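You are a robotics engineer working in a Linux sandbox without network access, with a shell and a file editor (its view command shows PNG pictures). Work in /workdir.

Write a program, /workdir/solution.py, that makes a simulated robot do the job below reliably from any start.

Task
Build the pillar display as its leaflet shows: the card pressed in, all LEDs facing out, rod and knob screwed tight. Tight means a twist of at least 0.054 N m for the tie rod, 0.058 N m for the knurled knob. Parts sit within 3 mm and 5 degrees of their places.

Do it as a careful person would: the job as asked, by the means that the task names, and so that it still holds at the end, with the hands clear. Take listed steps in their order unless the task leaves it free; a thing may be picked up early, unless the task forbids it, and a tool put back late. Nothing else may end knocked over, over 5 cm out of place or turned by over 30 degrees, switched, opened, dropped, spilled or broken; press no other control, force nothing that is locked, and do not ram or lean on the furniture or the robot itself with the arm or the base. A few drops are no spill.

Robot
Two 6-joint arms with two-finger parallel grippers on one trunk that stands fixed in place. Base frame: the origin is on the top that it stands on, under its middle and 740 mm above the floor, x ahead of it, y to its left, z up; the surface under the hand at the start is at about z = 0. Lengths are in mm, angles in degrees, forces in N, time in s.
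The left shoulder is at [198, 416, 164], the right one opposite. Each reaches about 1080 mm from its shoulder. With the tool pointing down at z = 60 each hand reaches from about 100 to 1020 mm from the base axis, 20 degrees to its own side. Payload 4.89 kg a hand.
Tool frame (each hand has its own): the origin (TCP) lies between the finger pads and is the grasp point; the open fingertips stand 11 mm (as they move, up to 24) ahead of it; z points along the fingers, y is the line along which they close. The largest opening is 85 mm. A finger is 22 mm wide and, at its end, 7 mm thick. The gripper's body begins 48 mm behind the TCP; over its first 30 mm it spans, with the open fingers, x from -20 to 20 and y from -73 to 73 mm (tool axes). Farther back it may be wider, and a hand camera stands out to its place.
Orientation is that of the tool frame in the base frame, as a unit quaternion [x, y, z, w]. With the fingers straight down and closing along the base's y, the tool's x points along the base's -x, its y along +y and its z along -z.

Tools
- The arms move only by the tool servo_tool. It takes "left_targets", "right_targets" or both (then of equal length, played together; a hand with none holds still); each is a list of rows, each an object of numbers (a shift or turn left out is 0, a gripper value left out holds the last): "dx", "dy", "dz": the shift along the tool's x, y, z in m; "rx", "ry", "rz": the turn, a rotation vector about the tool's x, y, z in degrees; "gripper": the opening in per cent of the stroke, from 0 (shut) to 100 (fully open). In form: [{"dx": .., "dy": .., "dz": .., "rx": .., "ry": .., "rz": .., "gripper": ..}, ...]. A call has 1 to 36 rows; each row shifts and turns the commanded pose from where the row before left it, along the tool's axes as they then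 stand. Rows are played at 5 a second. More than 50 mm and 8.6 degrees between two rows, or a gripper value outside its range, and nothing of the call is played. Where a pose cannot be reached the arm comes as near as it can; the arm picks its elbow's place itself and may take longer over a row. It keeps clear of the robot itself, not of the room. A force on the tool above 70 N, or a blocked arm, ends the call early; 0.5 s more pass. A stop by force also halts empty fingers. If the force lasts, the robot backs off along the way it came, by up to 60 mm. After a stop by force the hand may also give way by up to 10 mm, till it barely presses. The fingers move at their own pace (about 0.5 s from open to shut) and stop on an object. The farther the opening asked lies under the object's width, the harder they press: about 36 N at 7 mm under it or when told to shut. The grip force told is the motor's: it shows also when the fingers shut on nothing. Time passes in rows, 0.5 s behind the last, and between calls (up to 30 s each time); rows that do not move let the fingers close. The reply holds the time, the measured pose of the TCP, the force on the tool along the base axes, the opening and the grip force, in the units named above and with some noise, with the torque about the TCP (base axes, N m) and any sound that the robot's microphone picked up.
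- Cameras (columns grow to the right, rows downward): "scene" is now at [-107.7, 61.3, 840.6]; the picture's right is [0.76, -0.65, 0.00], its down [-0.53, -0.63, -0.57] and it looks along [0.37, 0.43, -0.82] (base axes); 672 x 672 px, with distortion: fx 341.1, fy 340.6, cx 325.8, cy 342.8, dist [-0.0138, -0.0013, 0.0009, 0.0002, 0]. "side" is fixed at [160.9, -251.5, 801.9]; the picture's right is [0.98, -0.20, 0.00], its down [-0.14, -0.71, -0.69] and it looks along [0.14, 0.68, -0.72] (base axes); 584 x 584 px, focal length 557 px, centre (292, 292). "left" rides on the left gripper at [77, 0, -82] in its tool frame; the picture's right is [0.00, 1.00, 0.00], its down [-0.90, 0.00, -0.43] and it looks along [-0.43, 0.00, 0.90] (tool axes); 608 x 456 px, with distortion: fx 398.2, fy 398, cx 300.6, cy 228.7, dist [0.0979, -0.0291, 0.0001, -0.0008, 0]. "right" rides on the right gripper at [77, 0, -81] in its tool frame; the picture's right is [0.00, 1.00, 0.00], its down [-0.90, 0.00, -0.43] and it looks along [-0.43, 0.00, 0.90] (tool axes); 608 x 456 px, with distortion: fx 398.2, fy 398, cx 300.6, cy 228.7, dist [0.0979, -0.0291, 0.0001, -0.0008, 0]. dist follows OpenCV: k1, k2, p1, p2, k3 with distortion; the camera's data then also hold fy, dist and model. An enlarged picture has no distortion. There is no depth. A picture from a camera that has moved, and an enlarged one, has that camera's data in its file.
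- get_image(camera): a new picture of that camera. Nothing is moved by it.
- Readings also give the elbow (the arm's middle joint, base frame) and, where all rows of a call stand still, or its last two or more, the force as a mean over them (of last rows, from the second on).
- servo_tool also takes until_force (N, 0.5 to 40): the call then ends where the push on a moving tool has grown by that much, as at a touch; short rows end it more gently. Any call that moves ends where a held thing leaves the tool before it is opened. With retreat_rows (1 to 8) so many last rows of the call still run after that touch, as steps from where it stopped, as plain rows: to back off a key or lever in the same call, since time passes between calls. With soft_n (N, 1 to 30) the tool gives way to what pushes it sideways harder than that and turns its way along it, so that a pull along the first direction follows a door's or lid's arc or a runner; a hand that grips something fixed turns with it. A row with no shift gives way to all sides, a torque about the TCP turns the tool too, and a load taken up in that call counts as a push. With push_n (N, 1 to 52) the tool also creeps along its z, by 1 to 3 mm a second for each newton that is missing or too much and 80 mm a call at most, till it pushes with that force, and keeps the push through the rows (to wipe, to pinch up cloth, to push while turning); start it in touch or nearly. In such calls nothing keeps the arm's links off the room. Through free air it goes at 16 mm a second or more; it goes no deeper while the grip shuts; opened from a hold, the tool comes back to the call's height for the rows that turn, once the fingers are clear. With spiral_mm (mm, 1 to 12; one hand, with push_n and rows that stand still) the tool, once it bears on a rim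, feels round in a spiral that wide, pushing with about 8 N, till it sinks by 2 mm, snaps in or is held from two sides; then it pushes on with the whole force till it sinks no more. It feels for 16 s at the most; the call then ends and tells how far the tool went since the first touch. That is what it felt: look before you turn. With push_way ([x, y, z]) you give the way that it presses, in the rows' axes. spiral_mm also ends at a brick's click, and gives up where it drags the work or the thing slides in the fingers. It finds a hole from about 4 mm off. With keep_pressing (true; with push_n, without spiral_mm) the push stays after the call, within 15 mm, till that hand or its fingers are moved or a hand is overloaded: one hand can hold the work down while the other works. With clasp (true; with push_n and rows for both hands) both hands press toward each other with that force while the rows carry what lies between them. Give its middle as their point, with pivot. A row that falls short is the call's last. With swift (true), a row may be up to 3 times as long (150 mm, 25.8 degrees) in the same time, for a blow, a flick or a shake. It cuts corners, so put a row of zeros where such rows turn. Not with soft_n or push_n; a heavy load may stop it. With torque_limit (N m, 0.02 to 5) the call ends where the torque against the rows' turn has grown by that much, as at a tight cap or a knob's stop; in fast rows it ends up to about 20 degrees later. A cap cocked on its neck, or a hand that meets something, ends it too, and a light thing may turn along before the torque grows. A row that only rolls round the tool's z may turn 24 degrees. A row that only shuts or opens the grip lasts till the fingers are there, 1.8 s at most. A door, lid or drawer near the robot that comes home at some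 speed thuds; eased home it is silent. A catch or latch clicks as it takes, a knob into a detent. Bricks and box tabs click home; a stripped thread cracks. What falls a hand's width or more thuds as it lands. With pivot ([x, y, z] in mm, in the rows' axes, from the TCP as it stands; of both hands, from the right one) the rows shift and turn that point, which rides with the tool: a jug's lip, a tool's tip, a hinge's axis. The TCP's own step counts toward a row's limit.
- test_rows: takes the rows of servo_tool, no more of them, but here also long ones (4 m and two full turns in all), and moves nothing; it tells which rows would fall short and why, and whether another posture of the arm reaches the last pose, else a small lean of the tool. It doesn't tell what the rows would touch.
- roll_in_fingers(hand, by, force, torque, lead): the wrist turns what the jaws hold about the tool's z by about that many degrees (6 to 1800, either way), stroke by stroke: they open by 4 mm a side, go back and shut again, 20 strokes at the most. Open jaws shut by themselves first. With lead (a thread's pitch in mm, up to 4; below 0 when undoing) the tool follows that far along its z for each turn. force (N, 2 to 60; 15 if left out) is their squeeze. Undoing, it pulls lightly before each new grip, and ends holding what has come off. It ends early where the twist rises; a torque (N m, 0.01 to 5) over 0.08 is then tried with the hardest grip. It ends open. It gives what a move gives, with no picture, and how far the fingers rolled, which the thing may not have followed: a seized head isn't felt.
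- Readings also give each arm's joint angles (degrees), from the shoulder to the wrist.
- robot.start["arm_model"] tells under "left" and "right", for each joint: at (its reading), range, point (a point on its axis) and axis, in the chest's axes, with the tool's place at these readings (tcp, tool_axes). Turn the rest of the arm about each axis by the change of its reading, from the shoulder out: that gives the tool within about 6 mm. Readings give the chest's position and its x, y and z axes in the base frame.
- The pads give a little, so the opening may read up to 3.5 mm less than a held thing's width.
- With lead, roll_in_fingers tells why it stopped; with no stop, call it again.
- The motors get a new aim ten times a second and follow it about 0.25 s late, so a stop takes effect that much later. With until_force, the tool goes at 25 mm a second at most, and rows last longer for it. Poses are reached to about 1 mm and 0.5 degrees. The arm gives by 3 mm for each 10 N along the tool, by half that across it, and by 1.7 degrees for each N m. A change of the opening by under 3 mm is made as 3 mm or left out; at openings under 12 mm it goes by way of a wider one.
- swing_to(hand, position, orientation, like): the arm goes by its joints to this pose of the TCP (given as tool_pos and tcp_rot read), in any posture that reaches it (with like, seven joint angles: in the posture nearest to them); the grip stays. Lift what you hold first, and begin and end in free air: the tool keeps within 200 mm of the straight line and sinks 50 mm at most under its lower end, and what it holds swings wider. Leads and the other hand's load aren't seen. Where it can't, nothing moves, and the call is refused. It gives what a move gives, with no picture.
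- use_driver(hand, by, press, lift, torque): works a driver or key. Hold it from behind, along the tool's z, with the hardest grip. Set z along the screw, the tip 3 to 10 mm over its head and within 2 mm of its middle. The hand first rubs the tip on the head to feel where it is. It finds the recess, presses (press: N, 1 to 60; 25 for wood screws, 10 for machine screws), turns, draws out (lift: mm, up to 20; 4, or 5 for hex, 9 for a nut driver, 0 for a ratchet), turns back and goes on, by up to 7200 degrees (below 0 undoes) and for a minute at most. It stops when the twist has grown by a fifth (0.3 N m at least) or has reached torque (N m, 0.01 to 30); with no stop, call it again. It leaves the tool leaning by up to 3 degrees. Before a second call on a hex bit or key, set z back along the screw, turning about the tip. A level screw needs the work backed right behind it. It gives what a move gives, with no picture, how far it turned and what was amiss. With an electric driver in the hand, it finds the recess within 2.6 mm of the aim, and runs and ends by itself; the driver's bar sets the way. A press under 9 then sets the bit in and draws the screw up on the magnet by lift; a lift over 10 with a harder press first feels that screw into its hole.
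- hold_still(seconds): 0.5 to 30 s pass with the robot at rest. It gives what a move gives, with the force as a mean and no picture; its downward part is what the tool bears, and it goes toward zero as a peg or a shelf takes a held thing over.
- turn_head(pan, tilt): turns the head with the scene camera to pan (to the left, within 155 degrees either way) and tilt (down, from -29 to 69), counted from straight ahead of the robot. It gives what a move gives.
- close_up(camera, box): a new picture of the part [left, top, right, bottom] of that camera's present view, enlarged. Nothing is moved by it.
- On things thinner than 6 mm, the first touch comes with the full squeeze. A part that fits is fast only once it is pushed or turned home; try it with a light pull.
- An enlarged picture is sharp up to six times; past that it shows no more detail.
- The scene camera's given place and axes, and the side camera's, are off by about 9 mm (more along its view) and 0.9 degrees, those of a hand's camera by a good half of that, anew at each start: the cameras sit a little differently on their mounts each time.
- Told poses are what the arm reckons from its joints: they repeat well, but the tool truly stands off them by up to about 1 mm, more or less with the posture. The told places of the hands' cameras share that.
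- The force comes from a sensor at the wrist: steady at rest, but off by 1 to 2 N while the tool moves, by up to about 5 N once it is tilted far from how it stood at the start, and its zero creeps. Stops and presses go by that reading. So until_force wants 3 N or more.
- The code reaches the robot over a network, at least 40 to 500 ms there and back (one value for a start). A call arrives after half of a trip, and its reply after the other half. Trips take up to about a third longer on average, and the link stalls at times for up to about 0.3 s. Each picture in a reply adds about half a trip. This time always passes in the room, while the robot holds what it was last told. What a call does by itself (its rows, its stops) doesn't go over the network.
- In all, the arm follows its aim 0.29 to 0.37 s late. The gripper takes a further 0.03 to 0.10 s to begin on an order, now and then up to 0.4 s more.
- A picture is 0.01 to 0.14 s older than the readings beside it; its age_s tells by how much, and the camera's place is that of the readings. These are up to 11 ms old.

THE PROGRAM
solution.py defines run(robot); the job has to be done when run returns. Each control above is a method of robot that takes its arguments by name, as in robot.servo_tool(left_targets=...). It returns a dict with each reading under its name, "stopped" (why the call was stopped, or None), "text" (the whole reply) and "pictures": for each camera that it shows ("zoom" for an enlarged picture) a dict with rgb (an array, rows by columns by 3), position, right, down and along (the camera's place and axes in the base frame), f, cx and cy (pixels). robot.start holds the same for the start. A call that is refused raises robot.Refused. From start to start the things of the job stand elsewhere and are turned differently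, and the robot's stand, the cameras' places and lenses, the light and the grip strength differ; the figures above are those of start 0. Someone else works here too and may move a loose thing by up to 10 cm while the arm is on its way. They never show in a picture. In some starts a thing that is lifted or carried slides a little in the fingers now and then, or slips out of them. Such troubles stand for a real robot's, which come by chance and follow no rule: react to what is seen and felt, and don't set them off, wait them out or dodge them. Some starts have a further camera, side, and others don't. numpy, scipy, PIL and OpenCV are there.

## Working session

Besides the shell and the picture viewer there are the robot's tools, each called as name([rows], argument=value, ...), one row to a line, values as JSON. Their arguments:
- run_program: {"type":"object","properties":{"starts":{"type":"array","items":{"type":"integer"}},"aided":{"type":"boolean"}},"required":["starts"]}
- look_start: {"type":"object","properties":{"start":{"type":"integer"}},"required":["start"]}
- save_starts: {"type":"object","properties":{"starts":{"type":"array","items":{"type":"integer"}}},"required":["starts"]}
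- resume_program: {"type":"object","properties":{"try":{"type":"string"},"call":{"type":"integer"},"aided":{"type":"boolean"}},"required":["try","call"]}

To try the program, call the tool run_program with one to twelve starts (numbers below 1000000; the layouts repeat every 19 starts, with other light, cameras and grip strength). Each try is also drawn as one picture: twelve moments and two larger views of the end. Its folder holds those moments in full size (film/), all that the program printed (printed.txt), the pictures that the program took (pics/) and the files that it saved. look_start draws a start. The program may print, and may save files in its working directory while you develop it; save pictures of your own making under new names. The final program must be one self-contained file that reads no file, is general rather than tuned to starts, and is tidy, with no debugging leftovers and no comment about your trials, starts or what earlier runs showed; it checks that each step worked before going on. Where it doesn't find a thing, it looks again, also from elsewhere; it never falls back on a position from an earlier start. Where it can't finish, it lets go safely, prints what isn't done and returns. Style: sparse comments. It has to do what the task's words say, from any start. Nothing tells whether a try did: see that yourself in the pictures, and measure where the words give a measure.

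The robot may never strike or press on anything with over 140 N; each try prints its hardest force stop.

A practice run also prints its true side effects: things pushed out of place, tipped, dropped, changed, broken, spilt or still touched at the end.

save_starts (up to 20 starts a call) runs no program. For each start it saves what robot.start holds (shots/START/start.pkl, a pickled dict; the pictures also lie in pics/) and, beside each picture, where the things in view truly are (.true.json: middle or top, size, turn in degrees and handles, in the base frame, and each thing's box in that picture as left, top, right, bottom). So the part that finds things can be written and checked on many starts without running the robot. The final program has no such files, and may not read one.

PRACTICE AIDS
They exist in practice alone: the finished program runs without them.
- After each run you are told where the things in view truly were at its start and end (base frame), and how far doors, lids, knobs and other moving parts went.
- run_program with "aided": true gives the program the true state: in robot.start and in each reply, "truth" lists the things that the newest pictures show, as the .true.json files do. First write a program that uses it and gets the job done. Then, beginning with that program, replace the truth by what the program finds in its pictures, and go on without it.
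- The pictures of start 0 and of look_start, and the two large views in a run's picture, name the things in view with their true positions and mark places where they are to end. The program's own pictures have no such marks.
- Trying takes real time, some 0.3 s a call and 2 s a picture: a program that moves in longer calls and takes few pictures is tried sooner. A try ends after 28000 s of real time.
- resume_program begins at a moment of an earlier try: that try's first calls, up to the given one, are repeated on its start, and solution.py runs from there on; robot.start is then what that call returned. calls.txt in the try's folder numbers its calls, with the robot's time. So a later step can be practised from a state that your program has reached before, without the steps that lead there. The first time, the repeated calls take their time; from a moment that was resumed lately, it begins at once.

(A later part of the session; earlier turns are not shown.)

```bash
cd /workdir; cat src/a_shapes.py src/ee_stray.py
```

```text
"""Builds the pillar display: card, tie rod, four posts, four LED modules, cap and knob.

Lengths are in mm and angles in degrees; poses are 4 x 4 matrices.
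"""
import itertools
import math
from contextlib import suppress
from functools import lru_cache

import cv2
import numpy as np
from scipy.optimize import least_squares
from scipy.spatial.transform import Rotation

UP = np.array([0.0, 0.0, 1.0])


class Trouble(Exception):
    """A step did not work."""


# ---------------------------------------------------------------- poses

def shift(x=0.0, y=0.0, z=0.0):
    T = np.eye(4)
    T[:3, 3] = x, y, z
    return T


def turn(x=0.0, y=0.0, z=0.0):
    T = np.eye(4)
    T[:3, :3] = Rotation.from_rotvec([x, y, z], degrees=True).as_matrix()
    return T


def flat(x, y, yaw, z=0.0):
    return shift(x, y, z) @ turn(z=yaw)


def twist(v):
    return shift(*v[:3]) @ turn(*v[3:6])


def untwist(T):
    return np.r_[T[:3, 3], Rotation.from_matrix(T[:3, :3]).as_rotvec(degrees=True)]


def apply(T, points):
    return np.asarray(points, float) @ T[:3, :3].T + T[:3, 3]


def yaw_of(T):
    return math.degrees(math.atan2(T[1, 0], T[0, 0]))


def norm(v):
    return np.linalg.norm(v, axis=-1)


def unit(v):
    return v / np.maximum(norm(v), 1e-9)[..., None]


def lattice(xs, ys, zs):
    return np.array(list(itertools.product(xs, ys, zs)), float)


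def raised(T, height):
    return shift(z=height) @ T


def gap(A, B):
    """Distance and angle between two poses."""
    v = untwist(inv(A) @ B)
    return norm(v[:3]), norm(v[3:])


def blend(A, B, f):
    v = untwist(inv(A) @ B)
    return A @ twist(f * v)


inv = np.linalg.inv
DOWN = turn(y=180)


# ---------------------------------------------------------------- the kit

def box(hx, hy, z0, z1, x=0.0, y=0.0):
    return np.array([[x - hx, y - hy, z0], [x + hx, y + hy, z1]], float)


def outline(hx, hy, z, x=0.0, y=0.0):
    c = [(x + i * hx, y + j * hy, z) for i, j in ((-1, -1), (1, -1), (1, 1), (-1, 1))]
    return [(c[k], c[(k + 1) % 4]) for k in range(4)]


def uprights(hx, hy, z0, z1, x=0.0, y=0.0):
    return [((x + i * hx, y + j * hy, z0), (x + i * hx, y + j * hy, z1)) for i in (-1, 1) for j in (-1, 1)]


def circle(r, z, x=0.0, y=0.0, n=16):
    c = [(x + r * math.cos(a), y + r * math.sin(a), z) for a in np.linspace(0, 2 * math.pi, n + 1)]
    return list(zip(c, c[1:]))


def cross(z, outer, groove, core):
    """The section of a corner post."""
    quarter = [(core, groove), (outer, groove), (outer, outer), (groove, outer), (groove, core)]
    c = [tuple(p) for a in range(0, 360, 90) for p in apply(flat(0, 0, a, z), np.c_[quarter, np.zeros(5)])]
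    return list(zip(c, c[1:] + c[:1]))


def slab(hx, hy, z0, z1, y=0.0):
    return outline(hx, hy, z0, y=y) + uprights(hx, hy, z0, z1, y=y) + outline(hx, hy, z1, y=y)


class Shape:
    """Boxes, round pieces (radius, foot, top) and the edges that show in pictures."""

    def __init__(self, boxes=(), rounds=(), edges=()):
        self.boxes = np.array(list(boxes) + [box(r, r, a, b) for r, a, b in rounds])
        self.screens = np.array(list(boxes) + [box(0.7 * r, 0.7 * r, a, b) for r, a, b in rounds])
        self.rounds = rounds
        self.edges = np.array(edges, float).reshape(-1, 2, 3)
        self.bounds = np.array([self.boxes[:, 0].min(0), self.boxes[:, 1].max(0)])
        self.height = self.bounds[1, 2]


CORNERS = ((1, 1), (-1, 1), (-1, -1), (1, -1))
POST_HOLES = ((0, -32), (0, 32), (-55, -32), (-55, 32))
RACK_SLOTS = (-81, -27, 27, 81)

SHAPES = {
    'base': Shape(
        [box(65, 65, 0, 34), box(20.1, 4.5, 34, 42, y=17)],
        edges=outline(65, 65, 34) + outline(20.1, 4.5, 42, y=17)
        + [e for i, j in CORNERS for e in outline(8.95, 8.95, 34, 37.5 * i, 37.5 * j)]),
    'holder': Shape([box(80, 55, 0, 28)], edges=outline(80, 55, 28) + outline(80, 55, 0)),
    'rack': Shape([box(50, 105, 0, 28)], edges=outline(50, 105, 28) + outline(50, 105, 0)),
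    'card': Shape(
        [box(20, 1, 7, 59), box(16, 1, 0, 7), box(13, 3.5, 34, 52)],
        edges=slab(20, 1, 7, 59) + outline(16, 1, 0) + slab(13, 3.5, 34, 52)),
    'rod': Shape(rounds=[(5.95, 7.1, 123), (3, 125.2, 155.5), (2.1, 155.5, 157.1), (3, 0, 6)]),
    'post': Shape(
        [box(7.5, 7.5, 0, 141)],
        edges=uprights(7.5, 7.5, 2, 139) + cross(141, 6.65, 3, 3.55) + cross(1.4, 7.5, 2.1, 3.55)),
    'module': Shape(
        [box(29.4, 2.5, 0, 120, y=-4), box(33, 1.5, 1.3, 118.7), box(24.5, 2.5, 2, 118, y=4)],
        edges=slab(29.4, 2.5, 0, 120, y=-4) + slab(33, 1.5, 1.3, 118.7)[:8] + outline(32.4, 0.8, 120)[1::2]
        + slab(24.5, 2.5, 2, 118, y=4)),
    'cap': Shape(
        [box(49.5, 49.5, 0, 12), box(17, 17, 12, 26)],
        edges=slab(49.5, 49.5, 0, 12) + outline(17, 17, 26) + circle(3.4, 26, n=8)),
    'knob': Shape(rounds=[(13.6, 0, 17)]),
}

SEATS = {
    'card': [shift(0, 17, 35.5)],
    'rod': [shift(z=26.5)],
    'post': [shift(37.5 * i, 37.5 * j, 14) for i, j in CORNERS],
    'module': [turn(z=a) @ shift(0, -37.5, 34) for a in (0, 90, 180, 270)],
    'cap': [shift(z=148.5)],
    'knob': [shift(z=174.5)],
}
# How far above its seat a part meets the mouth that takes it.
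STROKE = {'card': 6.5, 'rod': 7.5, 'post': 20, 'module': 121, 'cap': 35, 'knob': 9}
# Turns about its own axis that leave a part the same.
TURNS = {'card': (0,), 'post': range(0, 360, 90), 'module': (0,), 'cap': range(0, 360, 90),
         'rod': range(0, 360, 45), 'knob': range(0, 360, 45)}
ORDER = ('card', 'rod') + ('post',) * 4 + ('module',) * 4 + ('cap', 'knob')


class Thing:
    """A thing that lies on the table (no parent) or rides on another thing or in a hand."""

    def __init__(self, kind, local, parent=None):
        self.kind, self.local, self.parent = kind, local, parent
        self.shape = SHAPES[kind]
        self.home = None if parent is None else (parent, local)
        self.views, self.sunk = [], 0  # for a part that went astray: the pictures that show it, and how deep it may stick

    @property
    def T(self):
        return self.local if self.parent is None else self.parent.T @ self.local

    def attach(self, parent, T):
        self.parent = parent
        self.local = T if parent is None else inv(parent.T) @ T

    @property
    def astray(self):
        return self.parent is None and bool(self.views)

    @property
    def upright(self):
        return self.T[2, 2] > 0.85

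    @property
    def solid(self):
        return self.T, self.shape.boxes

    def corners(self):
        return apply(self.T, lattice(*self.shape.bounds.T))

    def drawn(self, G, distance):
        """The tool's pose in a grasp G, drawn back the way that the part comes out."""
        return shift(*distance * (self.T[:3, 2] if self.upright else UP)) @ self.T @ G


def end_for_end(part):
    return shift(z=part.shape.height) @ turn(y=180)


def lying(part):
    """The poses in which a part lies flat on the table, with its middle over the origin."""
    low, high = part.shape.bounds
    return [shift(z=high[1]) @ turn(x=90) @ turn(z=a) @ shift(z=-high[2] / 2)
            for a in range(0, 360, 90 if high[0] == high[1] else 180)]


def misfit(part, T):
    """How far a part's outermost points are from where they would be at pose T."""
    points = lattice(*part.shape.bounds.T) * ((0, 0, 1) if part.shape.rounds else 1)
    return norm(apply(part.T, points) - apply(T, points)).max()


def laid_flat(part, T):
    """The pose nearest to T in which a part lies flat on the table."""
    place = flat(*apply(T, (0, 0, part.shape.height / 2))[:2], math.degrees(math.atan2(T[0, 2], -T[1, 2])))
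    return min((place @ rest for rest in lying(part)), key=lambda rest: gap(rest, T)[1])


def stock(holder, rack):
    """The parts as they come, standing in the two holders."""
    parts = [Thing('card', shift(55, 32, 4), holder), Thing('rod', shift(54, -33, 4), holder)]
    parts += [Thing('post', shift(x, y, 4), holder) for x, y in POST_HOLES]
    return parts + [Thing('module', shift(0, y, 4), rack) for y in RACK_SLOTS]


def box_distances(points, T, boxes):
    """Signed distance from each point to the nearest of the boxes at pose T."""
    p = (points - T[:3, 3]) @ T[:3, :3]
    best = np.inf
    for low, high in boxes:
        d = np.abs(p - (low + high) / 2) - (high - low) / 2
        best = np.minimum(best, norm(np.maximum(d, 0)) + np.minimum(d.max(-1), 0))
    return best


def fill(low, high, largest):
    """Balls (x, y, z, radius) that fill a box."""
    low, high = np.minimum(low, high), np.maximum(low, high)
    r = min((high - low).min() / 2, largest)
    axes = [np.linspace(a + r, b - r, math.ceil((b - a - 2 * r) / (1.5 * r) - 1e-6) + 1) for a, b in zip(low, high)]
    return np.array([(*p, r) for p in itertools.product(*axes)])


# ---------------------------------------------------------------- finding a part that has fallen

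# Long edges by which a part is hooked onto a line in space.
GUIDES = {
    'card': [((20, 0, 7), (20, 0, 59)), ((-20, 0, 59), (20, 0, 59))],
    'rod': [((r, 0, 7), (r, 0, 123)) for r in (3, 7, 12)],
    'post': [((7.5, y, 2), (7.5, y, 139)) for y in (7.5, 2.1)],
    'module': [((x, y, z), (x, y, 120 - z)) for x, y, z in ((29.4, -6.5, 0), (33, 0, 1.3), (24.5, 6.5, 2))]
    + [((-29.4, -6.5, 120), (29.4, -6.5, 120)), ((-24.5, 6.5, 118), (24.5, 6.5, 118))],
    'cap': [((49.5, -49.5, z), (49.5, 49.5, z)) for z in (0, 12)],
}
# Colours on a part: where they are, and on which face along y (0 for any).
MARKS = {
    'card': [('blue', lattice((-16.5, 16.5), (0,), (14, 35, 55)), 0), ('blue', lattice((0,), (0,), (18, 27)), 0),
             ('brass', lattice((-8, 8), (0,), (3.5,)), 0), ('light', lattice((-7, 7), (0,), (43,)), 0)],
    'rod': [('brass', lattice((0,), (0,), range(12, 120, 15)), 0), ('grey', lattice((0,), (0,), range(132, 155, 5)), 0)],
    'post': [],
    'module': [('green', lattice((-20, 0, 20), (6.5,), (6, 33, 60, 87, 114)), 1),
               ('grey', lattice((-24, 0, 24), (-6.5,), (6, 33, 60, 87, 114)), -1)],
    'cap': [('red', lattice((-42, 0, 42), (-42, 42), (6,)), 0)],
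    'knob': [],
}
# The things that may show each colour.
WEARERS = {'grey': tuple(SHAPES), 'red': ('cap', 'rod'), 'blue': ('card',), 'green': ('module',), 'brass': ('card', 'rod')}


def placed(poses, points):
    return np.einsum('nij,kj->nki', poses[:, :3, :3], points) + poses[:, None, :3, 3]


def segments(view):
    """The straight edges in a picture, each as the rays to its two ends."""
    r, g, b = np.log(np.float32(view.rgb) + 15).transpose(2, 0, 1)
    images = (33 * (r + g + b) - 290, 128 + 110 * (r - g), 128 + 110 * (b - g))
    found = [cv2.createLineSegmentDetector().detect(np.clip(image, 0, 255).astype(np.uint8))[0] for image in images]
    uv = np.concatenate([f.reshape(-1, 2, 2) for f in found if f is not None] or [np.zeros((0, 2, 2))])
    return view.rays(uv[norm(uv[:, 1] - uv[:, 0]) > 16])


def frame_on(a, b):
    """A frame midway between two points, with z along them."""
    T, z = shift(*(a + b) / 2), unit(b - a)
    x = unit(np.cross(z, (0.13, 0.57, 0.81)))
    T[:3, :3] = np.c_[x, np.cross(z, x), z]
    return T


def hooked(kind, line):
    """Poses of a part that lay one of its long edges along the line."""
    rolls, poses = np.array([turn(z=a) for a in range(0, 360, 5 if kind in ('card', 'module', 'cap') else 20)]), []
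    for guide in np.array(GUIDES[kind], float):
        spare = (norm(guide[1] - guide[0]) - norm(line[1] - line[0])) / 2
        for ends, along in itertools.product((line, line[::-1]), (0,) if spare < 3 else (-spare, spare)):
            poses += [frame_on(*ends) @ shift(z=along) @ rolls @ inv(frame_on(*guide))] if spare > -6 else []
    return np.concatenate(poses or [np.zeros((0, 4, 4))])


def covered(view, solids, margin=0.0):
    """The pixels that the boxes of some solids cover."""
    mask = np.zeros(view.rgb.shape[:2], np.uint8)
    for T, boxes in solids:
        for b in boxes + [[-margin], [margin]]:
            uv = np.clip(view.project(apply(T, lattice(*b.T))), -9000, 9000)
            cv2.fillConvexPoly(mask, cv2.convexHull(uv.astype(np.int32)), 1)
    return mask > 0


def oddness(view, things, screens):
    """How far each pixel has a colour that neither the mat nor anything known in that direction has."""
    odd = sum(colours(view)[colour] * ~covered(view, [t.solid for t in things if t.kind in kinds], 3)
              for colour, kinds in WEARERS.items())
    rows, columns = (np.linspace(6, n - 8, n // 8) for n in odd.shape)
    rays, eye = view.rays(lattice(rows, columns, (0,))[:, 1::-1]), view.T[:3, 3]
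    clear = view.visible(eye - rays * eye[2] / np.minimum(rays[:, 2:], -0.1), screens).reshape(len(rows), -1)
    return np.minimum(odd, 1) * cv2.resize(cv2.erode(np.float32(clear), np.ones((3, 3))), odd.shape[::-1])


def odd_dark(view, things):
    """How dark each pixel is, leaving out what is known to be dark."""
    dark = colours(view)['dark']
    known = np.zeros(dark.shape, bool)
    for thing in sorted(things, key=lambda t: t.corners()[:, 2].max()):
        known[covered(view, [(thing.T, thing.shape.bounds[None])])] = thing.kind in ('base', 'module', 'post')
    return dark * ~known


def without_leds(view, point):
    """The view with the bright dots of a module near the point wiped out."""
    size = 2 * round(DOT * view.f / norm(view.T[:3, 3] - point)) + 1
    rgb = cv2.morphologyEx(view.rgb, cv2.MORPH_OPEN, np.ones((size, size))) if MODE == 'open' else cv2.medianBlur(view.rgb, size)
    return View(rgb, view.f, view.centre, view.told, view.arm, view.screens, view.balls)
DOT, MODE = 0.9, 'open'


def hole_shows(views, T):
    """Above 0 if the knob's end at the origin of T shows the black of its thread, below 0 if it is seen to be plain."""
    points, total = apply(T, [(0, 0, 0)] + [a for a, _ in circle(7.5, 0, n=8)]), 0.0
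    for view in views:
        facing = unit(view.T[:3, 3] - T[:3, 3]) @ -T[:3, 2]
        if facing > 0.1 and view.visible(points, []).all():
            middle, *ring = np.log(view.colour(points).mean(1))
            total += facing * np.clip(np.median(ring) - middle - 0.25, -0.25, 0.25)
    return total


class Hunt:
    """The search for a part round a place, in pictures from several sides."""

    def __init__(self, views, part, place, things, screens):
        self.part, self.kind, self.shape, self.place, self.things = part, part.kind, part.shape, place, things
        self.views = [without_leds(view, (*place, 10)) for view in views] if part.kind == 'module' else views
        self.odd = [odd_dark(v, things) if part.kind == 'knob' else oddness(v, things, screens) for v in self.views]
        self.screens = [(t.T, t.shape.screens) for t in things]

    def distances(self, points):
        return np.min([box_distances(points, *t.solid) for t in self.things], 0)

    def edge_strength(self, points, tangents, blur):
        """How clearly edges through the points show, on the whole, in the views that take them in."""
        total = count = 0
        for view in self.views:
            uv = view.project(points)
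            normals = unit(view.project(points + tangents) - uv)[..., ::-1] * (-1, 1)
            total, count = total + view.strength(uv, normals, blur) * view.inside(uv), count + view.inside(uv)
        return (total / (count + 0.5)).mean(-1)

    def lines(self):
        """Straight edges in space, each from a pair of pictures, that are short enough to be the part's."""
        rays, lines = [segments(view) for view in self.views], []
        for i, j in itertools.combinations(range(len(rays)), 2):
            a, b = self.views[i].T[:3, 3], self.views[j].T[:3, 3]
            planes = [unit(np.cross(rays[k][:, 0], rays[k][:, 1])) for k in (i, j)]
            p, q = np.nonzero(np.abs(planes[0] @ planes[1].T) < 0.98)
            ends = np.concatenate([
                eye + r * (((other - eye) @ n.T)[:, None] / (np.einsum('nkj,nj->nk', r, n) + 1e-12))[..., None]
                for eye, other, r, n in ((a, b, rays[i][p], planes[1][q]), (b, a, rays[j][q], planes[0][p]))], 1)
            along = np.einsum('nkj,nj->nk', ends, unit(ends[:, 1] - ends[:, 0]))
            shared = np.minimum(along[:, 1], along[:, 2:].max(1)) - np.maximum(along[:, 0], along[:, 2:].min(1))
            ends, length = np.take_along_axis(ends, along.argsort(1)[:, [0, 3], None], 1), np.ptp(along, axis=1)
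            lines.append(ends[(shared > 0.5 * length) & (length > 25) & (length < np.ptp(self.shape.bounds, axis=0).max() + 8)
                              & (ends[..., 2].min(1) > -5) & (ends[..., 2].max(1) < 230)
                              & (norm(ends.mean(1)[:, :2] - self.place) < 330)])
        return np.concatenate(lines)

    def odd_lines(self, count=50):
        """The clearest lines that belong to none of the things."""
        lines, chosen = self.lines(), []
        if not len(lines):
            return []
        points = lines[:, :1] + np.linspace(0.05, 0.95, 10)[:, None] * (lines[:, 1:] - lines[:, :1])
        score = self.edge_strength(points, unit(lines[:, 1:] - lines[:, :1]), 1.25)
        score *= np.sqrt(norm(lines[:, 1] - lines[:, 0])) * (self.distances(points) > 1.5).mean(1) ** 2
        for view, odd in zip(self.views, self.odd):
            own = np.max([colours(view)[mark[0]] for mark in MARKS[self.kind]] or [odd * 0 + 1], 0) * (0.6 + 0.4 * odd)
            uv = view.project(points)
            score *= 0.5 + 0.5 * np.where(view.inside(uv), view.sample(cv2.dilate(own, np.ones((7, 7))), uv), 0.6).mean(1)
        while len(chosen) < count and score.any():
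            chosen.append(lines[score.argmax()])
            score[np.minimum(norm(lines - chosen[-1]).max(1), norm(lines - chosen[-1][::-1]).max(1)) < 4] = 0
        return chosen

    def knob_outline(self, poses, margin):
        """For each pose, how well the knob's outline parts dark from what is not, from 0 to 1."""
        radius, half = 13.6, 8.5
        axis, middle = poses[:, None, :3, 2], placed(poses, [(0, 0, half)])
        angles, total, count = np.radians(np.arange(0, 360, 20)), 0, 0
        for view, dark in zip(self.views, self.odd):
            out = unit(np.cross(unit(middle - view.T[:3, 3]), np.c_[np.cos(angles), np.sin(angles)] @ view.T[:3, :2].T))
            along = (out * axis).sum(-1, keepdims=True)
            rim = middle + half * np.tanh(4 * along) * axis + radius * unit(out - along * axis)
            inner, outer, core = (view.sample(dark, view.project(points))
                                  for points in (rim - margin * out, rim + margin * out, (rim + middle) / 2))
            seen = view.visible(middle[:, 0], self.screens)
            total, count = total + seen * np.maximum(inner - outer, 0).mean(1) * core.mean(1), count + seen
        return total / (count + 0.5)

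    def knob_poses(self, count=5):
        """Likely poses of the knob, standing or lying, on the table and on top of the things."""
        def poses_at(spots, yaws):
            ways = [np.eye(4)] + [flat(0, 0, a, 13.6) @ turn(y=90) @ shift(z=-8.5) for a in yaws]
            poses = np.repeat(np.array(ways)[None], len(spots), 0)
            poses[..., :3, 3] += spots[:, None]
            return poses.reshape(-1, 4, 4)
        spots = lattice(*[np.arange(c - 300, c + 300, 4) for c in self.place], (0,))
        for thing in self.things:
            for low, high in thing.shape.boxes:
                over = (np.abs(apply(inv(thing.T), spots) - (low + high) / 2) < (high - low) / 2)[:, :2].all(1)
                spots = np.r_[spots, spots[over] * (1, 1, 0) * (spots[over, 2:] == 0) + (thing.T[2, 3] + high[2]) * UP]
        dark = sum(view.sample(odd, view.project(spots + 10 * UP)) for view, odd in zip(self.views, self.odd))
        spots, found = spots[dark > 1.3], []
        if len(spots):
            score = self.knob_outline(poses_at(spots, (0, 60, 120)), 3.5).reshape(len(spots), -1).max(1)
            while len(found) < count and score.any():
                spot = spots[score.argmax()]
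                poses = poses_at(spot + lattice(range(-5, 6), range(-5, 6), (0,)), range(0, 180, 15))
                found.append(poses[self.knob_outline(poses, 1.5).argmax()])
                score[norm(spots - spot) < 12] = 0
        return found

    def colour_score(self, poses, screens=None):
        """How far the part at each pose shows its colours where the screens don't hide it, from 0 to 1."""
        total, count = np.full(len(poses), 0.5 if MARKS[self.kind] else 1), np.ones(len(poses))
        for view, (colour, points, face) in itertools.product(self.views, MARKS[self.kind]):
            points = placed(poses, points)
            uv = view.project(points)
            facing = face * (unit(view.T[:3, 3] - poses[:, :3, 3]) * poses[:, :3, 1]).sum(1) >= 0.3 * abs(face)
            seen = view.inside(uv) & facing[:, None]
            if screens:
                seen &= view.visible(points.reshape(-1, 3), screens).reshape(seen.shape)
            total, count = total + (view.sample(colours(view)[colour], uv) * seen).sum(1), count + seen.sum(1)
        return total / count

    def outline_score(self, T):
        """How far the part's outline at a pose holds something odd and no mat, with nothing odd round it."""
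        sums = np.zeros((2, 3))
        for view, odd in zip(self.views, self.odd):
            band = covered(view, [(T, self.shape.boxes)], 5) & ~covered(view, [(T, self.shape.boxes)], 1.5)
            sums += [(mask.sum() + 20, odd[mask].sum(), colours(view)['mat'][mask].sum())
                     for mask in (covered(view, [(T, self.shape.screens)]), band)] * (norm(view.T[:3, 3] - T[:3, 3]) / view.f) ** 2
        (within, mat), (around, _) = sums[:, 1:] / sums[:, :1]
        mirrors = self.kind == 'post'
        return (0.5 + 0.5 * ramp(within, 0.02, 0.1 if mirrors else 0.2)) * ((1 - around) * (1 if mirrors else 1 - mat)) ** 1.5

    def resting(self, poses):
        """Which poses are borne by the table or a thing, and sunk into neither."""
        low, high = self.shape.bounds
        good = placed(poses, np.concatenate([lattice(*b.T) for b in self.shape.screens]))[..., 2].min(1) > -5
        core = placed(poses[good], lattice((0,), (0,), np.linspace(0.3, 0.7, 3) * high[2]))
        skin = placed(poses[good], lattice(*np.linspace(low, high, 3).T))
        good[good] = (self.distances(core).max(1) > 0) & (np.minimum(self.distances(skin), skin[..., 2]).min(1) < 7)
        return good

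    def likely_poses(self, count=24):
        """Poses that lay the part's edges along odd lines, the likeliest first."""
        poses = np.concatenate([hooked(self.kind, line) for line in self.odd_lines()] + [np.zeros((0, 4, 4))])
        poses, chosen = poses[self.resting(poses)], []
        if not len(poses):
            return []
        score = self.colour_score(poses)
        poses, score = poses[score >= 0.6 * score.max()], score[score >= 0.6 * score.max()]
        edges = [(a, b, round(norm(b - a) / 14 + 0.3)) for a, b in self.shape.edges]
        spots = np.array([(a + (b - a) * (k + 0.5) / n, unit(b - a)) for a, b, n in edges for k in range(n)])
        if len(spots):
            score *= np.concatenate([
                self.edge_strength(placed(some, spots[:, 0]), placed(some, spots[:, 1]) - some[:, None, :3, 3], 1.5)
                for some in np.array_split(poses, len(poses) // 2000 + 1)])
        marks = placed(poses, lattice((0,), (self.shape.bounds[1, 1] * (self.kind == 'module'),), (0, self.shape.height)))
        while len(chosen) < count and score.any():
            chosen.append(poses[score.argmax()])
            score[norm(marks - marks[score.argmax()]).max(1) < 6] = 0
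        return chosen

    def fitted(self, T, sigma, stages):
        """Fits the part near pose T to all the views; gives how well it shows, from 0 to 1, and the pose."""
        ghost = Thing(self.kind, T)
        for reaches in stages:
            middle = ghost.T @ shift(z=self.shape.height / 2)
            matches = [Match(v, [ghost], middle if sigma[2] else shift(*middle[:3, 3]), self.things) for v in self.views]
            refine(matches, sigma, reaches)
            ghost.local = max(matches, key=lambda m: len(m.points)).change @ ghost.T
        T, support = ghost.T, sum(m.fits.sum() for m in matches) / (sum(len(m.fits) for m in matches) + 30)
        if self.kind == 'knob':
            score = 0.85 * self.knob_outline(T[None], 1.5)[0] + 0.3 * support
            T = max((T, T @ end_for_end(ghost)), key=lambda way: hole_shows(self.views, way))
        else:
            score = support * (0.4 + 0.6 * self.colour_score(T[None], self.screens)[0]) * self.outline_score(T)
        return score * self.resting(T[None])[0], T

    def settle(self, T, rough=True):
        """The best fit near pose T; a part that seems to lie nearly flat on the table most likely lies quite flat."""
        stages = ((4, 3, 2), (1.8, 1.0, 0.6))
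        if self.kind == 'knob':
            return self.fitted(T, (1, 1, 1, 1, 1, 0), stages[1:])
        score, T = self.fitted(T, (4, 4, 4, 4, 4, 0 if self.shape.rounds else 8), stages[not rough:])
        laid = laid_flat(self.part, T)
        if misfit(Thing(self.kind, T), laid) < 6:
            flat_score, laid = self.fitted(laid, (3, 3, 0, 0, 0, 3), stages[not rough:])
            if flat_score > 0.8 * score:
                return max(score, flat_score), laid
        return score, T

    def candidates(self, seeds):
        """The poses in which the views may show the part, as (score, pose), the best first."""
        poses = list(seeds) + (self.knob_poses() if self.kind == 'knob' else self.likely_poses())
        return sorted(map(self.settle, poses), key=lambda f: -f[0])


def brightness_within(match, part, grid):
    """For each twist, how much of a dark part's ends would lie on something much brighter than the part."""
    points = apply(part.T, np.concatenate([lattice(np.linspace(a[0] + 1, b[0] - 1, 9), ((a[1] + b[1]) / 2,),
                                                   (a[2] + 1, a[2] + 8, b[2] - 8, b[2] - 1)) for a, b in part.shape.boxes]))
    points = apply(inv(match.frame), points[match.view.visible(points, [])])
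    if len(points) < 5:
        return 0.0
    uv = np.array([match.pixels(x + match.x, points) for x in grid])
    level = np.log(match.view.sample(match.view.smooth, uv).min(-1) + 8)
    return ramp(level - np.median(level), 0.5, 0.9).mean(1)


def pad_frame(arm):
    """An upright frame between the pads, with y along the line on which they close."""
    frame = arm.T @ shift(z=PAD)
    frame[:3, 0] = unit(np.cross(frame[:3, 1], UP))
    frame[:3, 2] = np.cross(frame[:3, 0], frame[:3, 1])
    return frame


def hanging(views, part, arm):
    """The pose of a held part that best fits the pictures, if it may have slid down and swung between the pads."""
    before, frame = part.T, pad_frame(arm)
    tips = apply(arm.T, lattice((-11, 11), (0,), (fingertip(arm.opening),)))
    least, most = -5, part.corners()[:, 2].max() - tips[:, 2].min()
    if part.kind == 'rod':
        least, most = (most - 36, most) if arm.opening < 9 else (least, most - 33)
    firm, tall, found = abs(arm.opening - arm.gripped) < 0.8, part.shape.height > 50, []
    grid = np.array([(0, 0, z, 0, 0.4 * a, 0) for z in np.arange(-3, 3, 0.5) for a in range(-25 * tall, 25 * tall + 1)])
    for view in views:
        view.told = views[-1].told
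    for anchor in np.arange(least, max(most, 1) + 2, 6.0):
        ghost = Thing(part.kind, raised(before, -anchor))
        matches = [m for m in (Match(view, [ghost], frame) for view in views) if len(m.points) >= 5]
        refine(matches, (0, 1, 0, 0.7 if firm else 2, 0, 1), (1.2, 0.6) if firm else (2.5, 1.2, 0.6))
        slide, swing = np.abs(anchor - grid[:, 2]), np.abs(grid[:, 4])
        score = firm * (0.03 * (slide < 1.1) * (swing < 0.7) - 0.002 * slide)
        score -= 0.02 * swing ** 2 / (2 + slide + arm.slid)
        for m in matches:
            strength = m.view.strength(np.array([m.pixels(x + m.x) for x in grid]), m.normals(), 1.25)
            crossing = np.abs(m.tangents[:, 1]) > 0.7
            score += (strength[:, crossing].sum(1) / (crossing.sum() + 3) + 0.7 * strength[:, ~crossing].mean(1)
                      - (0.8 * brightness_within(m, ghost, grid) if part.kind == 'module' else 0)) / len(matches)
        found += [(score.max(), frame @ twist(grid[score.argmax()]) @ inv(frame) @ ghost.T)] if matches else []
    ghost = Thing(part.kind, max(found, key=lambda f: f[0], default=(0, before))[1])
    matches = [Match(view, [ghost], frame, along=frame[:3, 1]) for view in views]
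    refine(matches, (0.4 * tall, 0, 1, 0, 0.5 * tall, 0), (1.2, 0.6))
    return matches[-1].change @ ghost.T


def swung(view, part, arm):
    """The pose of the held cap, which may swing far between the pads."""
    frame, found = pad_frame(arm), []
    for slide, swing in itertools.product((0, 6, 12), sorted(range(-36, 37, 6), key=abs)):
        ghost = Thing(part.kind, frame @ shift(z=-slide) @ turn(y=swing) @ inv(frame) @ part.T)
        for sigma, reaches in ((3, (4, 2.5, 1.2)), (0.5, (1.2, 0.6)))[not found:]:
            match = Match(view, [ghost], frame).refine((sigma, 1, sigma, 0.7, sigma, 1), reaches)
            ghost.local = match.change @ ghost.T
        found.append((match.support() + 0.17 * (not found), ghost.T))
        if found[-1][0] > 0.8:
            break
    return max(found, key=lambda f: f[0])[1]
```

```bash
cd /workdir; cat src/b_arm.py; cat dev/hunt_test.py
```

```text
# ---------------------------------------------------------------- the arms

PAD = 12.0  # a grasp's point lies this far ahead of the TCP
SAG = 24.0  # how far a part may slide in the fingers and still be held
HOVER = SAG + 8
OVERHEAD = 190.0  # above everything on the table
MAST = np.array([(0, 0, 35, 62), (45, 0, 100, 45), (-55, 0, 100, 45)]
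                + [(13 - 0.2 * z, 0, z, 40) for z in range(140, 800, 50)] + [(-140, 0, 860, 100)], float)


def fingertip(opening):
    """How far the fingers' ends are ahead of the TCP."""
    return math.sqrt(57 ** 2 - (opening / 2 - 5) ** 2) - 32.5


def finger_boxes(opening):
    half, tip = opening / 2, fingertip(opening)
    one = [((-11, half, tip - 7), (11, half + 7, tip)), ((-11, half, tip - 38), (11, half + 14, tip - 6)),
           ((-14, half + 2, tip - 58), (14, half + 32, tip - 40)), ((-18, 20, -84), (18, 65 + opening / 8, -56)),
           ((-18, half / 2 + 8, -58), (18, half / 2 + 48, tip - 58))]
    one = np.array(one, float)
    return np.sort(np.concatenate([one, one * (1, -1, 1)]), axis=1)


def hand_balls(opening, known={}):
    """The gripper and its camera as balls in the tool frame, margins included."""
    key = round(opening)
    if key not in known:
        balls = [fill(low, high, 5 if high[2] > -30 else 10) for low, high in finger_boxes(key)]
        balls = np.concatenate(balls) + (0, 0, 0, 1)
        body = [(0, 0, -74, 28), (0, 22, -74, 27), (0, -22, -74, 27), (0, 0, -115, 44), (0, 0, -155, 46),
                (83, 0, -96, 26), (55, 0, -112, 22), (-44, 0, -102, 31)]
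        known[key] = np.concatenate([balls, body])
    return known[key]


def part_balls(shape, T, sag=SAG):
    """A part held at pose T in the tool frame as balls, with the room that it takes if it slides down."""
    low, high = shape.bounds
    balls = fill(np.minimum(low, -6) * (1, 1, 0) - sag * UP, np.maximum(high, 6), 9)
    return np.c_[apply(T, balls[:, :3]), balls[:, 3]]


class Arm:
    """A UR5e in its elbow-up posture.

    A config is (heading, reach and height of the wrist, pitch, lean, roll), angles in radians.
    """
    UPPER, FORE, SHOULDER, ASIDE, WRIST, TOOL = 425.0, 392.0, 164.0, 134.0, 100.0, 242.0
    HOUSING = (70.0, 115.0, 160.0)

    def __init__(self, name, foot):
        self.name, self.foot = name, np.array([foot[0], foot[1], 0.0])
        self.side = -1.0 if name == 'left' else 1.0
        self.column = np.array([(*foot[:2], z, r) for z, r in ((15, 80), (80, 66), (160, 66), (195, 62))])
        self.T, self.aim = np.eye(4), np.eye(4)
        self.opening, self.shut = 85.0, False
        self.held, self.gripped, self.slid = None, 0.0, 0.0
        self.eye, self.calibrated = np.eye(4), False

    def axes(self, heading, pitch):
        zero = np.zeros_like(heading)
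        ahead = np.stack([np.cos(heading), np.sin(heading), zero], -1)
        left = np.stack([-np.sin(heading), np.cos(heading), zero], -1)
        c, s = np.cos(pitch)[..., None], np.sin(pitch)[..., None]
        return ahead, left, c * ahead - s * UP, -s * ahead - c * UP

    def config(self, T):
        x, z = T[..., :3, 0], T[..., :3, 2]
        w = T[..., :3, 3] - self.TOOL * z - self.foot
        reach = np.sqrt(np.maximum(w[..., 0] ** 2 + w[..., 1] ** 2 - self.ASIDE ** 2, 0))
        heading = np.arctan2(w[..., 1], w[..., 0]) - self.side * np.arctan2(self.ASIDE, reach)
        heading = (heading + math.pi) % (2 * math.pi) - math.pi
        ahead, left, _, _ = self.axes(heading, heading)
        pitch = np.arctan2(-(z * ahead).sum(-1), -z[..., 2])
        link = self.axes(heading, pitch)[2]
        lean = np.arcsin(np.clip((z * left).sum(-1), -1, 1))
        roll = np.arctan2((x * np.cross(z, link)).sum(-1), -(x * link).sum(-1))
        return np.stack([heading, reach, w[..., 2], pitch, lean, roll], -1)

    def pose(self, c):
        heading, reach, height, pitch, lean, roll = np.moveaxis(c, -1, 0)
        ahead, left, link, down = self.axes(heading, pitch)
        z = np.cos(lean)[..., None] * down + np.sin(lean)[..., None] * left
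        x = np.sin(roll)[..., None] * np.cross(z, link) - np.cos(roll)[..., None] * link
        T = np.zeros(heading.shape + (4, 4))
        T[..., :3, 0], T[..., :3, 1], T[..., :3, 2], T[..., 3, 3] = x, np.cross(z, x), z, 1
        T[..., :3, 3] = (self.foot + reach[..., None] * ahead + self.side * self.ASIDE * left
                         + height[..., None] * UP + self.TOOL * z)
        return T

    def links(self, T):
        """For poses T: the room left to the joints' limits, and the links as balls."""
        heading, reach, height, pitch, lean, roll = np.moveaxis(self.config(T), -1, 0)
        ahead, left, link, _ = self.axes(heading, pitch)
        inward = self.side * left
        a, h = reach - self.WRIST * np.cos(pitch), height + self.WRIST * np.sin(pitch) - self.SHOULDER
        span = np.maximum(np.hypot(a, h), 40)
        lift = np.arctan2(a, h) - np.arccos(
            np.clip((span ** 2 + self.UPPER ** 2 - self.FORE ** 2) / (2 * span * self.UPPER), -1, 1))
        room = np.minimum.reduce([
            span - 162, 800 - span, reach - 50, 3 * (166 - np.degrees(np.abs(heading))),
            3 * (168 - np.degrees(np.abs(roll))), 3 * (np.degrees(lift) + 88), 3 * (66 - np.degrees(np.abs(lean)))])
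        shoulder = self.foot + self.SHOULDER * UP
        elbow = shoulder + self.UPPER * (np.sin(lift)[:, None] * ahead + np.cos(lift)[:, None] * UP)
        wrist = shoulder + a[:, None] * ahead + h[:, None] * UP
        hand, z = T[:, :3, 3] - self.TOOL * T[:, :3, 2], T[:, :3, 2]
        balls = [(shoulder + s * inward, 64) for s in self.HOUSING]
        balls += [(shoulder + f * (elbow - shoulder) + 138 * inward, 60) for f in np.linspace(0.1, 0.9, 7)]
        balls += [(elbow + s * inward, 72) for s in (7, 80, 150)]
        balls += [(elbow + f * (wrist - elbow) + 7 * inward, 54) for f in np.linspace(0.15, 0.9, 6)]
        balls += [(wrist + s * inward, 54) for s in (-15, 60, 130)]
        balls += [(wrist + self.ASIDE * inward - 25 * link, 54), (hand - 50 * link, 54),
                  (hand - 20 * z, 54), (hand + 45 * z, 50)]
        return room, np.stack([np.c_[p, np.full(len(p), r)] for p, r in balls], 1)

    def carried(self, T, balls):
        """Balls given in the tool frame, at poses T."""
        points = np.einsum('nij,kj->nki', T[:, :3, :3], balls[:, :3]) + T[:, None, :3, 3]
        return np.concatenate([points, np.broadcast_to(balls[:, 3:], points.shape[:2] + (1,))], -1)

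    def body(self, T, opening):
        """The hand as a few large balls, with the margin that the robot keeps to itself."""
        hand = [(0, 0, -80, 44), (0, 0, -120, 54), (83, 0, -96, 35), (-44, 0, -102, 41)]
        for s in (-1, 1):
            hand += [(0, s * (opening / 2 + 7), 8, 29), (0, s * (opening / 2 + 18), -28, 32),
                     (0, s * (50 + opening / 8), -62, 34)]
        return self.carried(T, np.array(hand))

    def bulk(self, T):
        """The whole arm as large balls, with what it holds."""
        balls = [self.links(T)[1], self.body(T, 85)]
        if self.held:
            *half, top = self.held.shape.bounds[1]
            axis = apply(self.held.local, lattice((0,), (0,), np.linspace(0, top, 4)))
            balls.append(self.carried(T, np.c_[axis, np.full(4, norm(half) + 10)]))
        return np.concatenate(balls, 1)

    def collar_gaps(self, balls):
        """For each pose, the least gap between the balls and the wide part of the first joint, just over the table."""
        d = np.stack([norm(balls[..., :2] - self.foot[:2]) - 99, np.abs(balls[..., 2] - 77) - 39], -1)
        return (norm(np.maximum(d, 0)) + np.minimum(d.max(-1), 0) - balls[..., 3]).min(1)


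def ball_gaps(a, b):
    """The least gap between balls a (poses, balls, 4) and balls b, for each pose."""
    d = norm(a[:, :, None, :3] - b[..., None, :, :3]) - a[:, :, None, 3] - b[..., None, :, 3]
    return d.min((1, 2))


def walls(ends):
    far, left, right = ends
    return [(np.eye(4), np.array([b], float)) for b in (
        [(far - 10, -3000, 0), (3000, 3000, 3000)], [(-3000, left + 20, 0), (3000, 3000, 3000)],
        [(-3000, -3000, 0), (3000, right - 20, 3000)])]


class World:
    """What stands where, and how much room an arm has among it."""

    def __init__(self, arms):
        self.arms, self.things, self.fixed, self.margin = arms, [], [], 0.0
        self.shunned = {arm: [] for arm in arms}  # poses that an arm has failed to get to

    def other(self, arm):
        return self.arms[arm is self.arms[0]]

    def fence(self, leaflet, ends):
        """Takes in the walls, the leaflet and whatever stands beyond the kit on either side."""
        ys = [t.T[1, 3] for t in self.things] + [leaflet[1, 3]]
        spans = [(-228, 228), (-3000, min(ys) - leaflet[1, 3] - 260), (max(ys) - leaflet[1, 3] + 260, 3000)]
        self.fixed = [(leaflet @ turn(y=35), np.array([[(0, a, -10), (60, b, 40)], [(-14, a, 40), (60, b, 345)]]))
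                      for a, b in spans]
        self.fixed += [(leaflet, np.array([[(120, a, 0), (200, b, 170)]], float)) for a, b in spans[:1]]
        self.fixed += [(np.eye(4), np.array([b], float)) for b in (
            [(150, -3000, 0), (3000, min(ys) - 200, 75)], [(150, max(ys) + 200, 0), (3000, 3000, 75)])]
        self.fixed += walls(ends)

    def on(self, parent, kind=None):
        return [t for t in self.things if t.parent is parent and kind in (None, t.kind)]

    def solids(self, ignore=()):
        loose = [t for t in self.things if not isinstance(t.parent, Arm) and t not in ignore]
        return [t.solid for t in loose] + self.fixed

    def ball_room(self, balls, ignore=(), cap=40.0):
        room = np.minimum((balls[..., 2] - balls[..., 3]).min(-1) + 1, cap)
        for T, boxes in self.solids(ignore):
            corners = apply(T, lattice(*zip(boxes[:, 0].min(0), boxes[:, 1].max(0))))
            reach = balls[..., 3:] + cap
            near = ((balls[..., :3] > corners.min(0) - reach) & (balls[..., :3] < corners.max(0) + reach)).all(-1)
            if near.any():
                picked = balls[near]
                np.minimum.at(room, np.nonzero(near)[0], box_distances(picked[:, :3], T, boxes) - picked[:, 3])
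        return room

    def room(self, arm, poses, opening, ignore=(), load=None):
        """The least free distance at each pose; below zero it is out of reach or touches something."""
        T = np.array(poses).reshape(-1, 4, 4)
        room, links = arm.links(T)
        whole = np.concatenate([links, arm.body(T, opening)], 1)
        columns = np.concatenate([a.column for a in self.arms])
        shoulder = 0.6 * links[:, 1:2] + 0.4 * links[:, 2:3] + (0, 0, 0, 10)
        upper = np.concatenate([links[:, :10] - (0, 0, 0, 6), shoulder], 1)
        room = np.minimum.reduce([room, ball_gaps(whole[:, 22:], upper),
                                  ball_gaps(whole[:, 13:], columns), ball_gaps(whole[:, 3:], MAST)]) - self.margin
        live = room > -5
        if live.any():
            hand = hand_balls(opening) if load is None else np.concatenate([hand_balls(opening), load])
            hand = arm.carried(T[live], hand)
            room[live] = np.minimum.reduce([room[live], self.ball_room(links[live], ignore),
                                            self.ball_room(hand, ignore, 20.0),
                                            *(a.collar_gaps(hand) for a in self.arms)])
            if load is not None:
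                robot = np.concatenate([links[live, :10], np.tile(arm.column, (live.sum(), 1, 1))], 1)
                room[live] = np.minimum(room[live], ball_gaps(hand[:, -len(load):], robot) - 6)
        return room

    def swing(self, arm, ignore=()):
        """The headings that the arm can turn to before its shoulder sweeps into something."""
        now = arm.config(arm.T)[0]
        headings = now + np.radians(np.arange(-200, 201))
        inward = arm.side * arm.axes(headings, headings)[1]
        balls = [np.c_[arm.foot + arm.SHOULDER * UP + s * inward, np.full(len(inward), 64)] for s in arm.HOUSING]
        room = self.ball_room(np.stack(balls, 1), ignore) - self.margin / 2
        tight = room < min(room[200], 1) - 0.01
        above, below = np.nonzero(tight[200:])[0], np.nonzero(tight[200::-1])[0]
        return (headings[201 - below[0]] if len(below) else -math.pi,
                headings[199 + above[0]] if len(above) else math.pi)
import sys; sys.path.insert(0,'/workdir/dev')
from odd_data import *
import lib; cv2.setNumThreads(1)
kinds=sys.argv[1].split(','); opts=dict(a.split('=') for a in sys.argv[2:])
lib.__dict__.update(DOT=float(opts.get('dot',0.9)),MODE=opts.get('mode','open'))
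prev={}; part_,parts=map(int,opts.get('part','0/1').split('/')); I=[c for c in index() if c[2] in kinds]
if 'only' in opts: I=[c for c in I if f'{c[0][-2:]}_{c[1]}' in opts['only'].split(',')]
runs=sorted({c[0] for c in I})[part_::parts]
for c in I:
    if c[0] not in runs: continue
    views,th,tr,cc,seeds=case(*c); kind=c[2]; part=Thing(kind,np.eye(4)); t0=time.time()
    if len(views)<2: continue
    if c[3]=='near': seeds=[T for s,T in prev.get(c[0],[]) if norm(apply(T,part.shape.bounds.mean(0))[:2]-cc)<70][:6]
    R=Hunt(views,part,cc,th,board(c[0])).candidates(seeds); H=[]
    if c[3]=='far': prev[c[0]]=R
    for s,T in R:
        mid=apply(T,part.shape.bounds.mean(0)); d=dt=99
        if tr:
            t=min(tr,key=lambda t:norm(t['centre']-mid)); tilt=math.degrees(math.acos(np.clip(T[2,2],-1,1))); d=norm(t['centre']-mid)
            dt=min(abs(tilt-t['tilt']),abs(180-tilt-t['tilt'])); z=apply(T,lattice(*part.shape.bounds.T))[:,2]
            if kind in('module','card','cap'): dt=max(dt,np.abs(np.array([z.min(),z.max()])-t['foot_top_z']).max()/1.5)
        H.append((s,d,dt))
    f=lambda L:'-' if not L else '%.2f d%.1f a%.1f'%L[0]
    g=[h for h in H if h[1]<3.5 and h[2]<4.5]; w=[h for h in H if h[1]>7 or h[2]>10]
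    print(c[0][1:3],c[0][-2:],c[1],kind,c[3],[t['tilt'] for t in tr],'|',f(g),'|',f(w),'| top',f(H) if H and not(g and g[0]==H[0]) else '',f'{time.time()-t0:.0f}s',flush=True)
```

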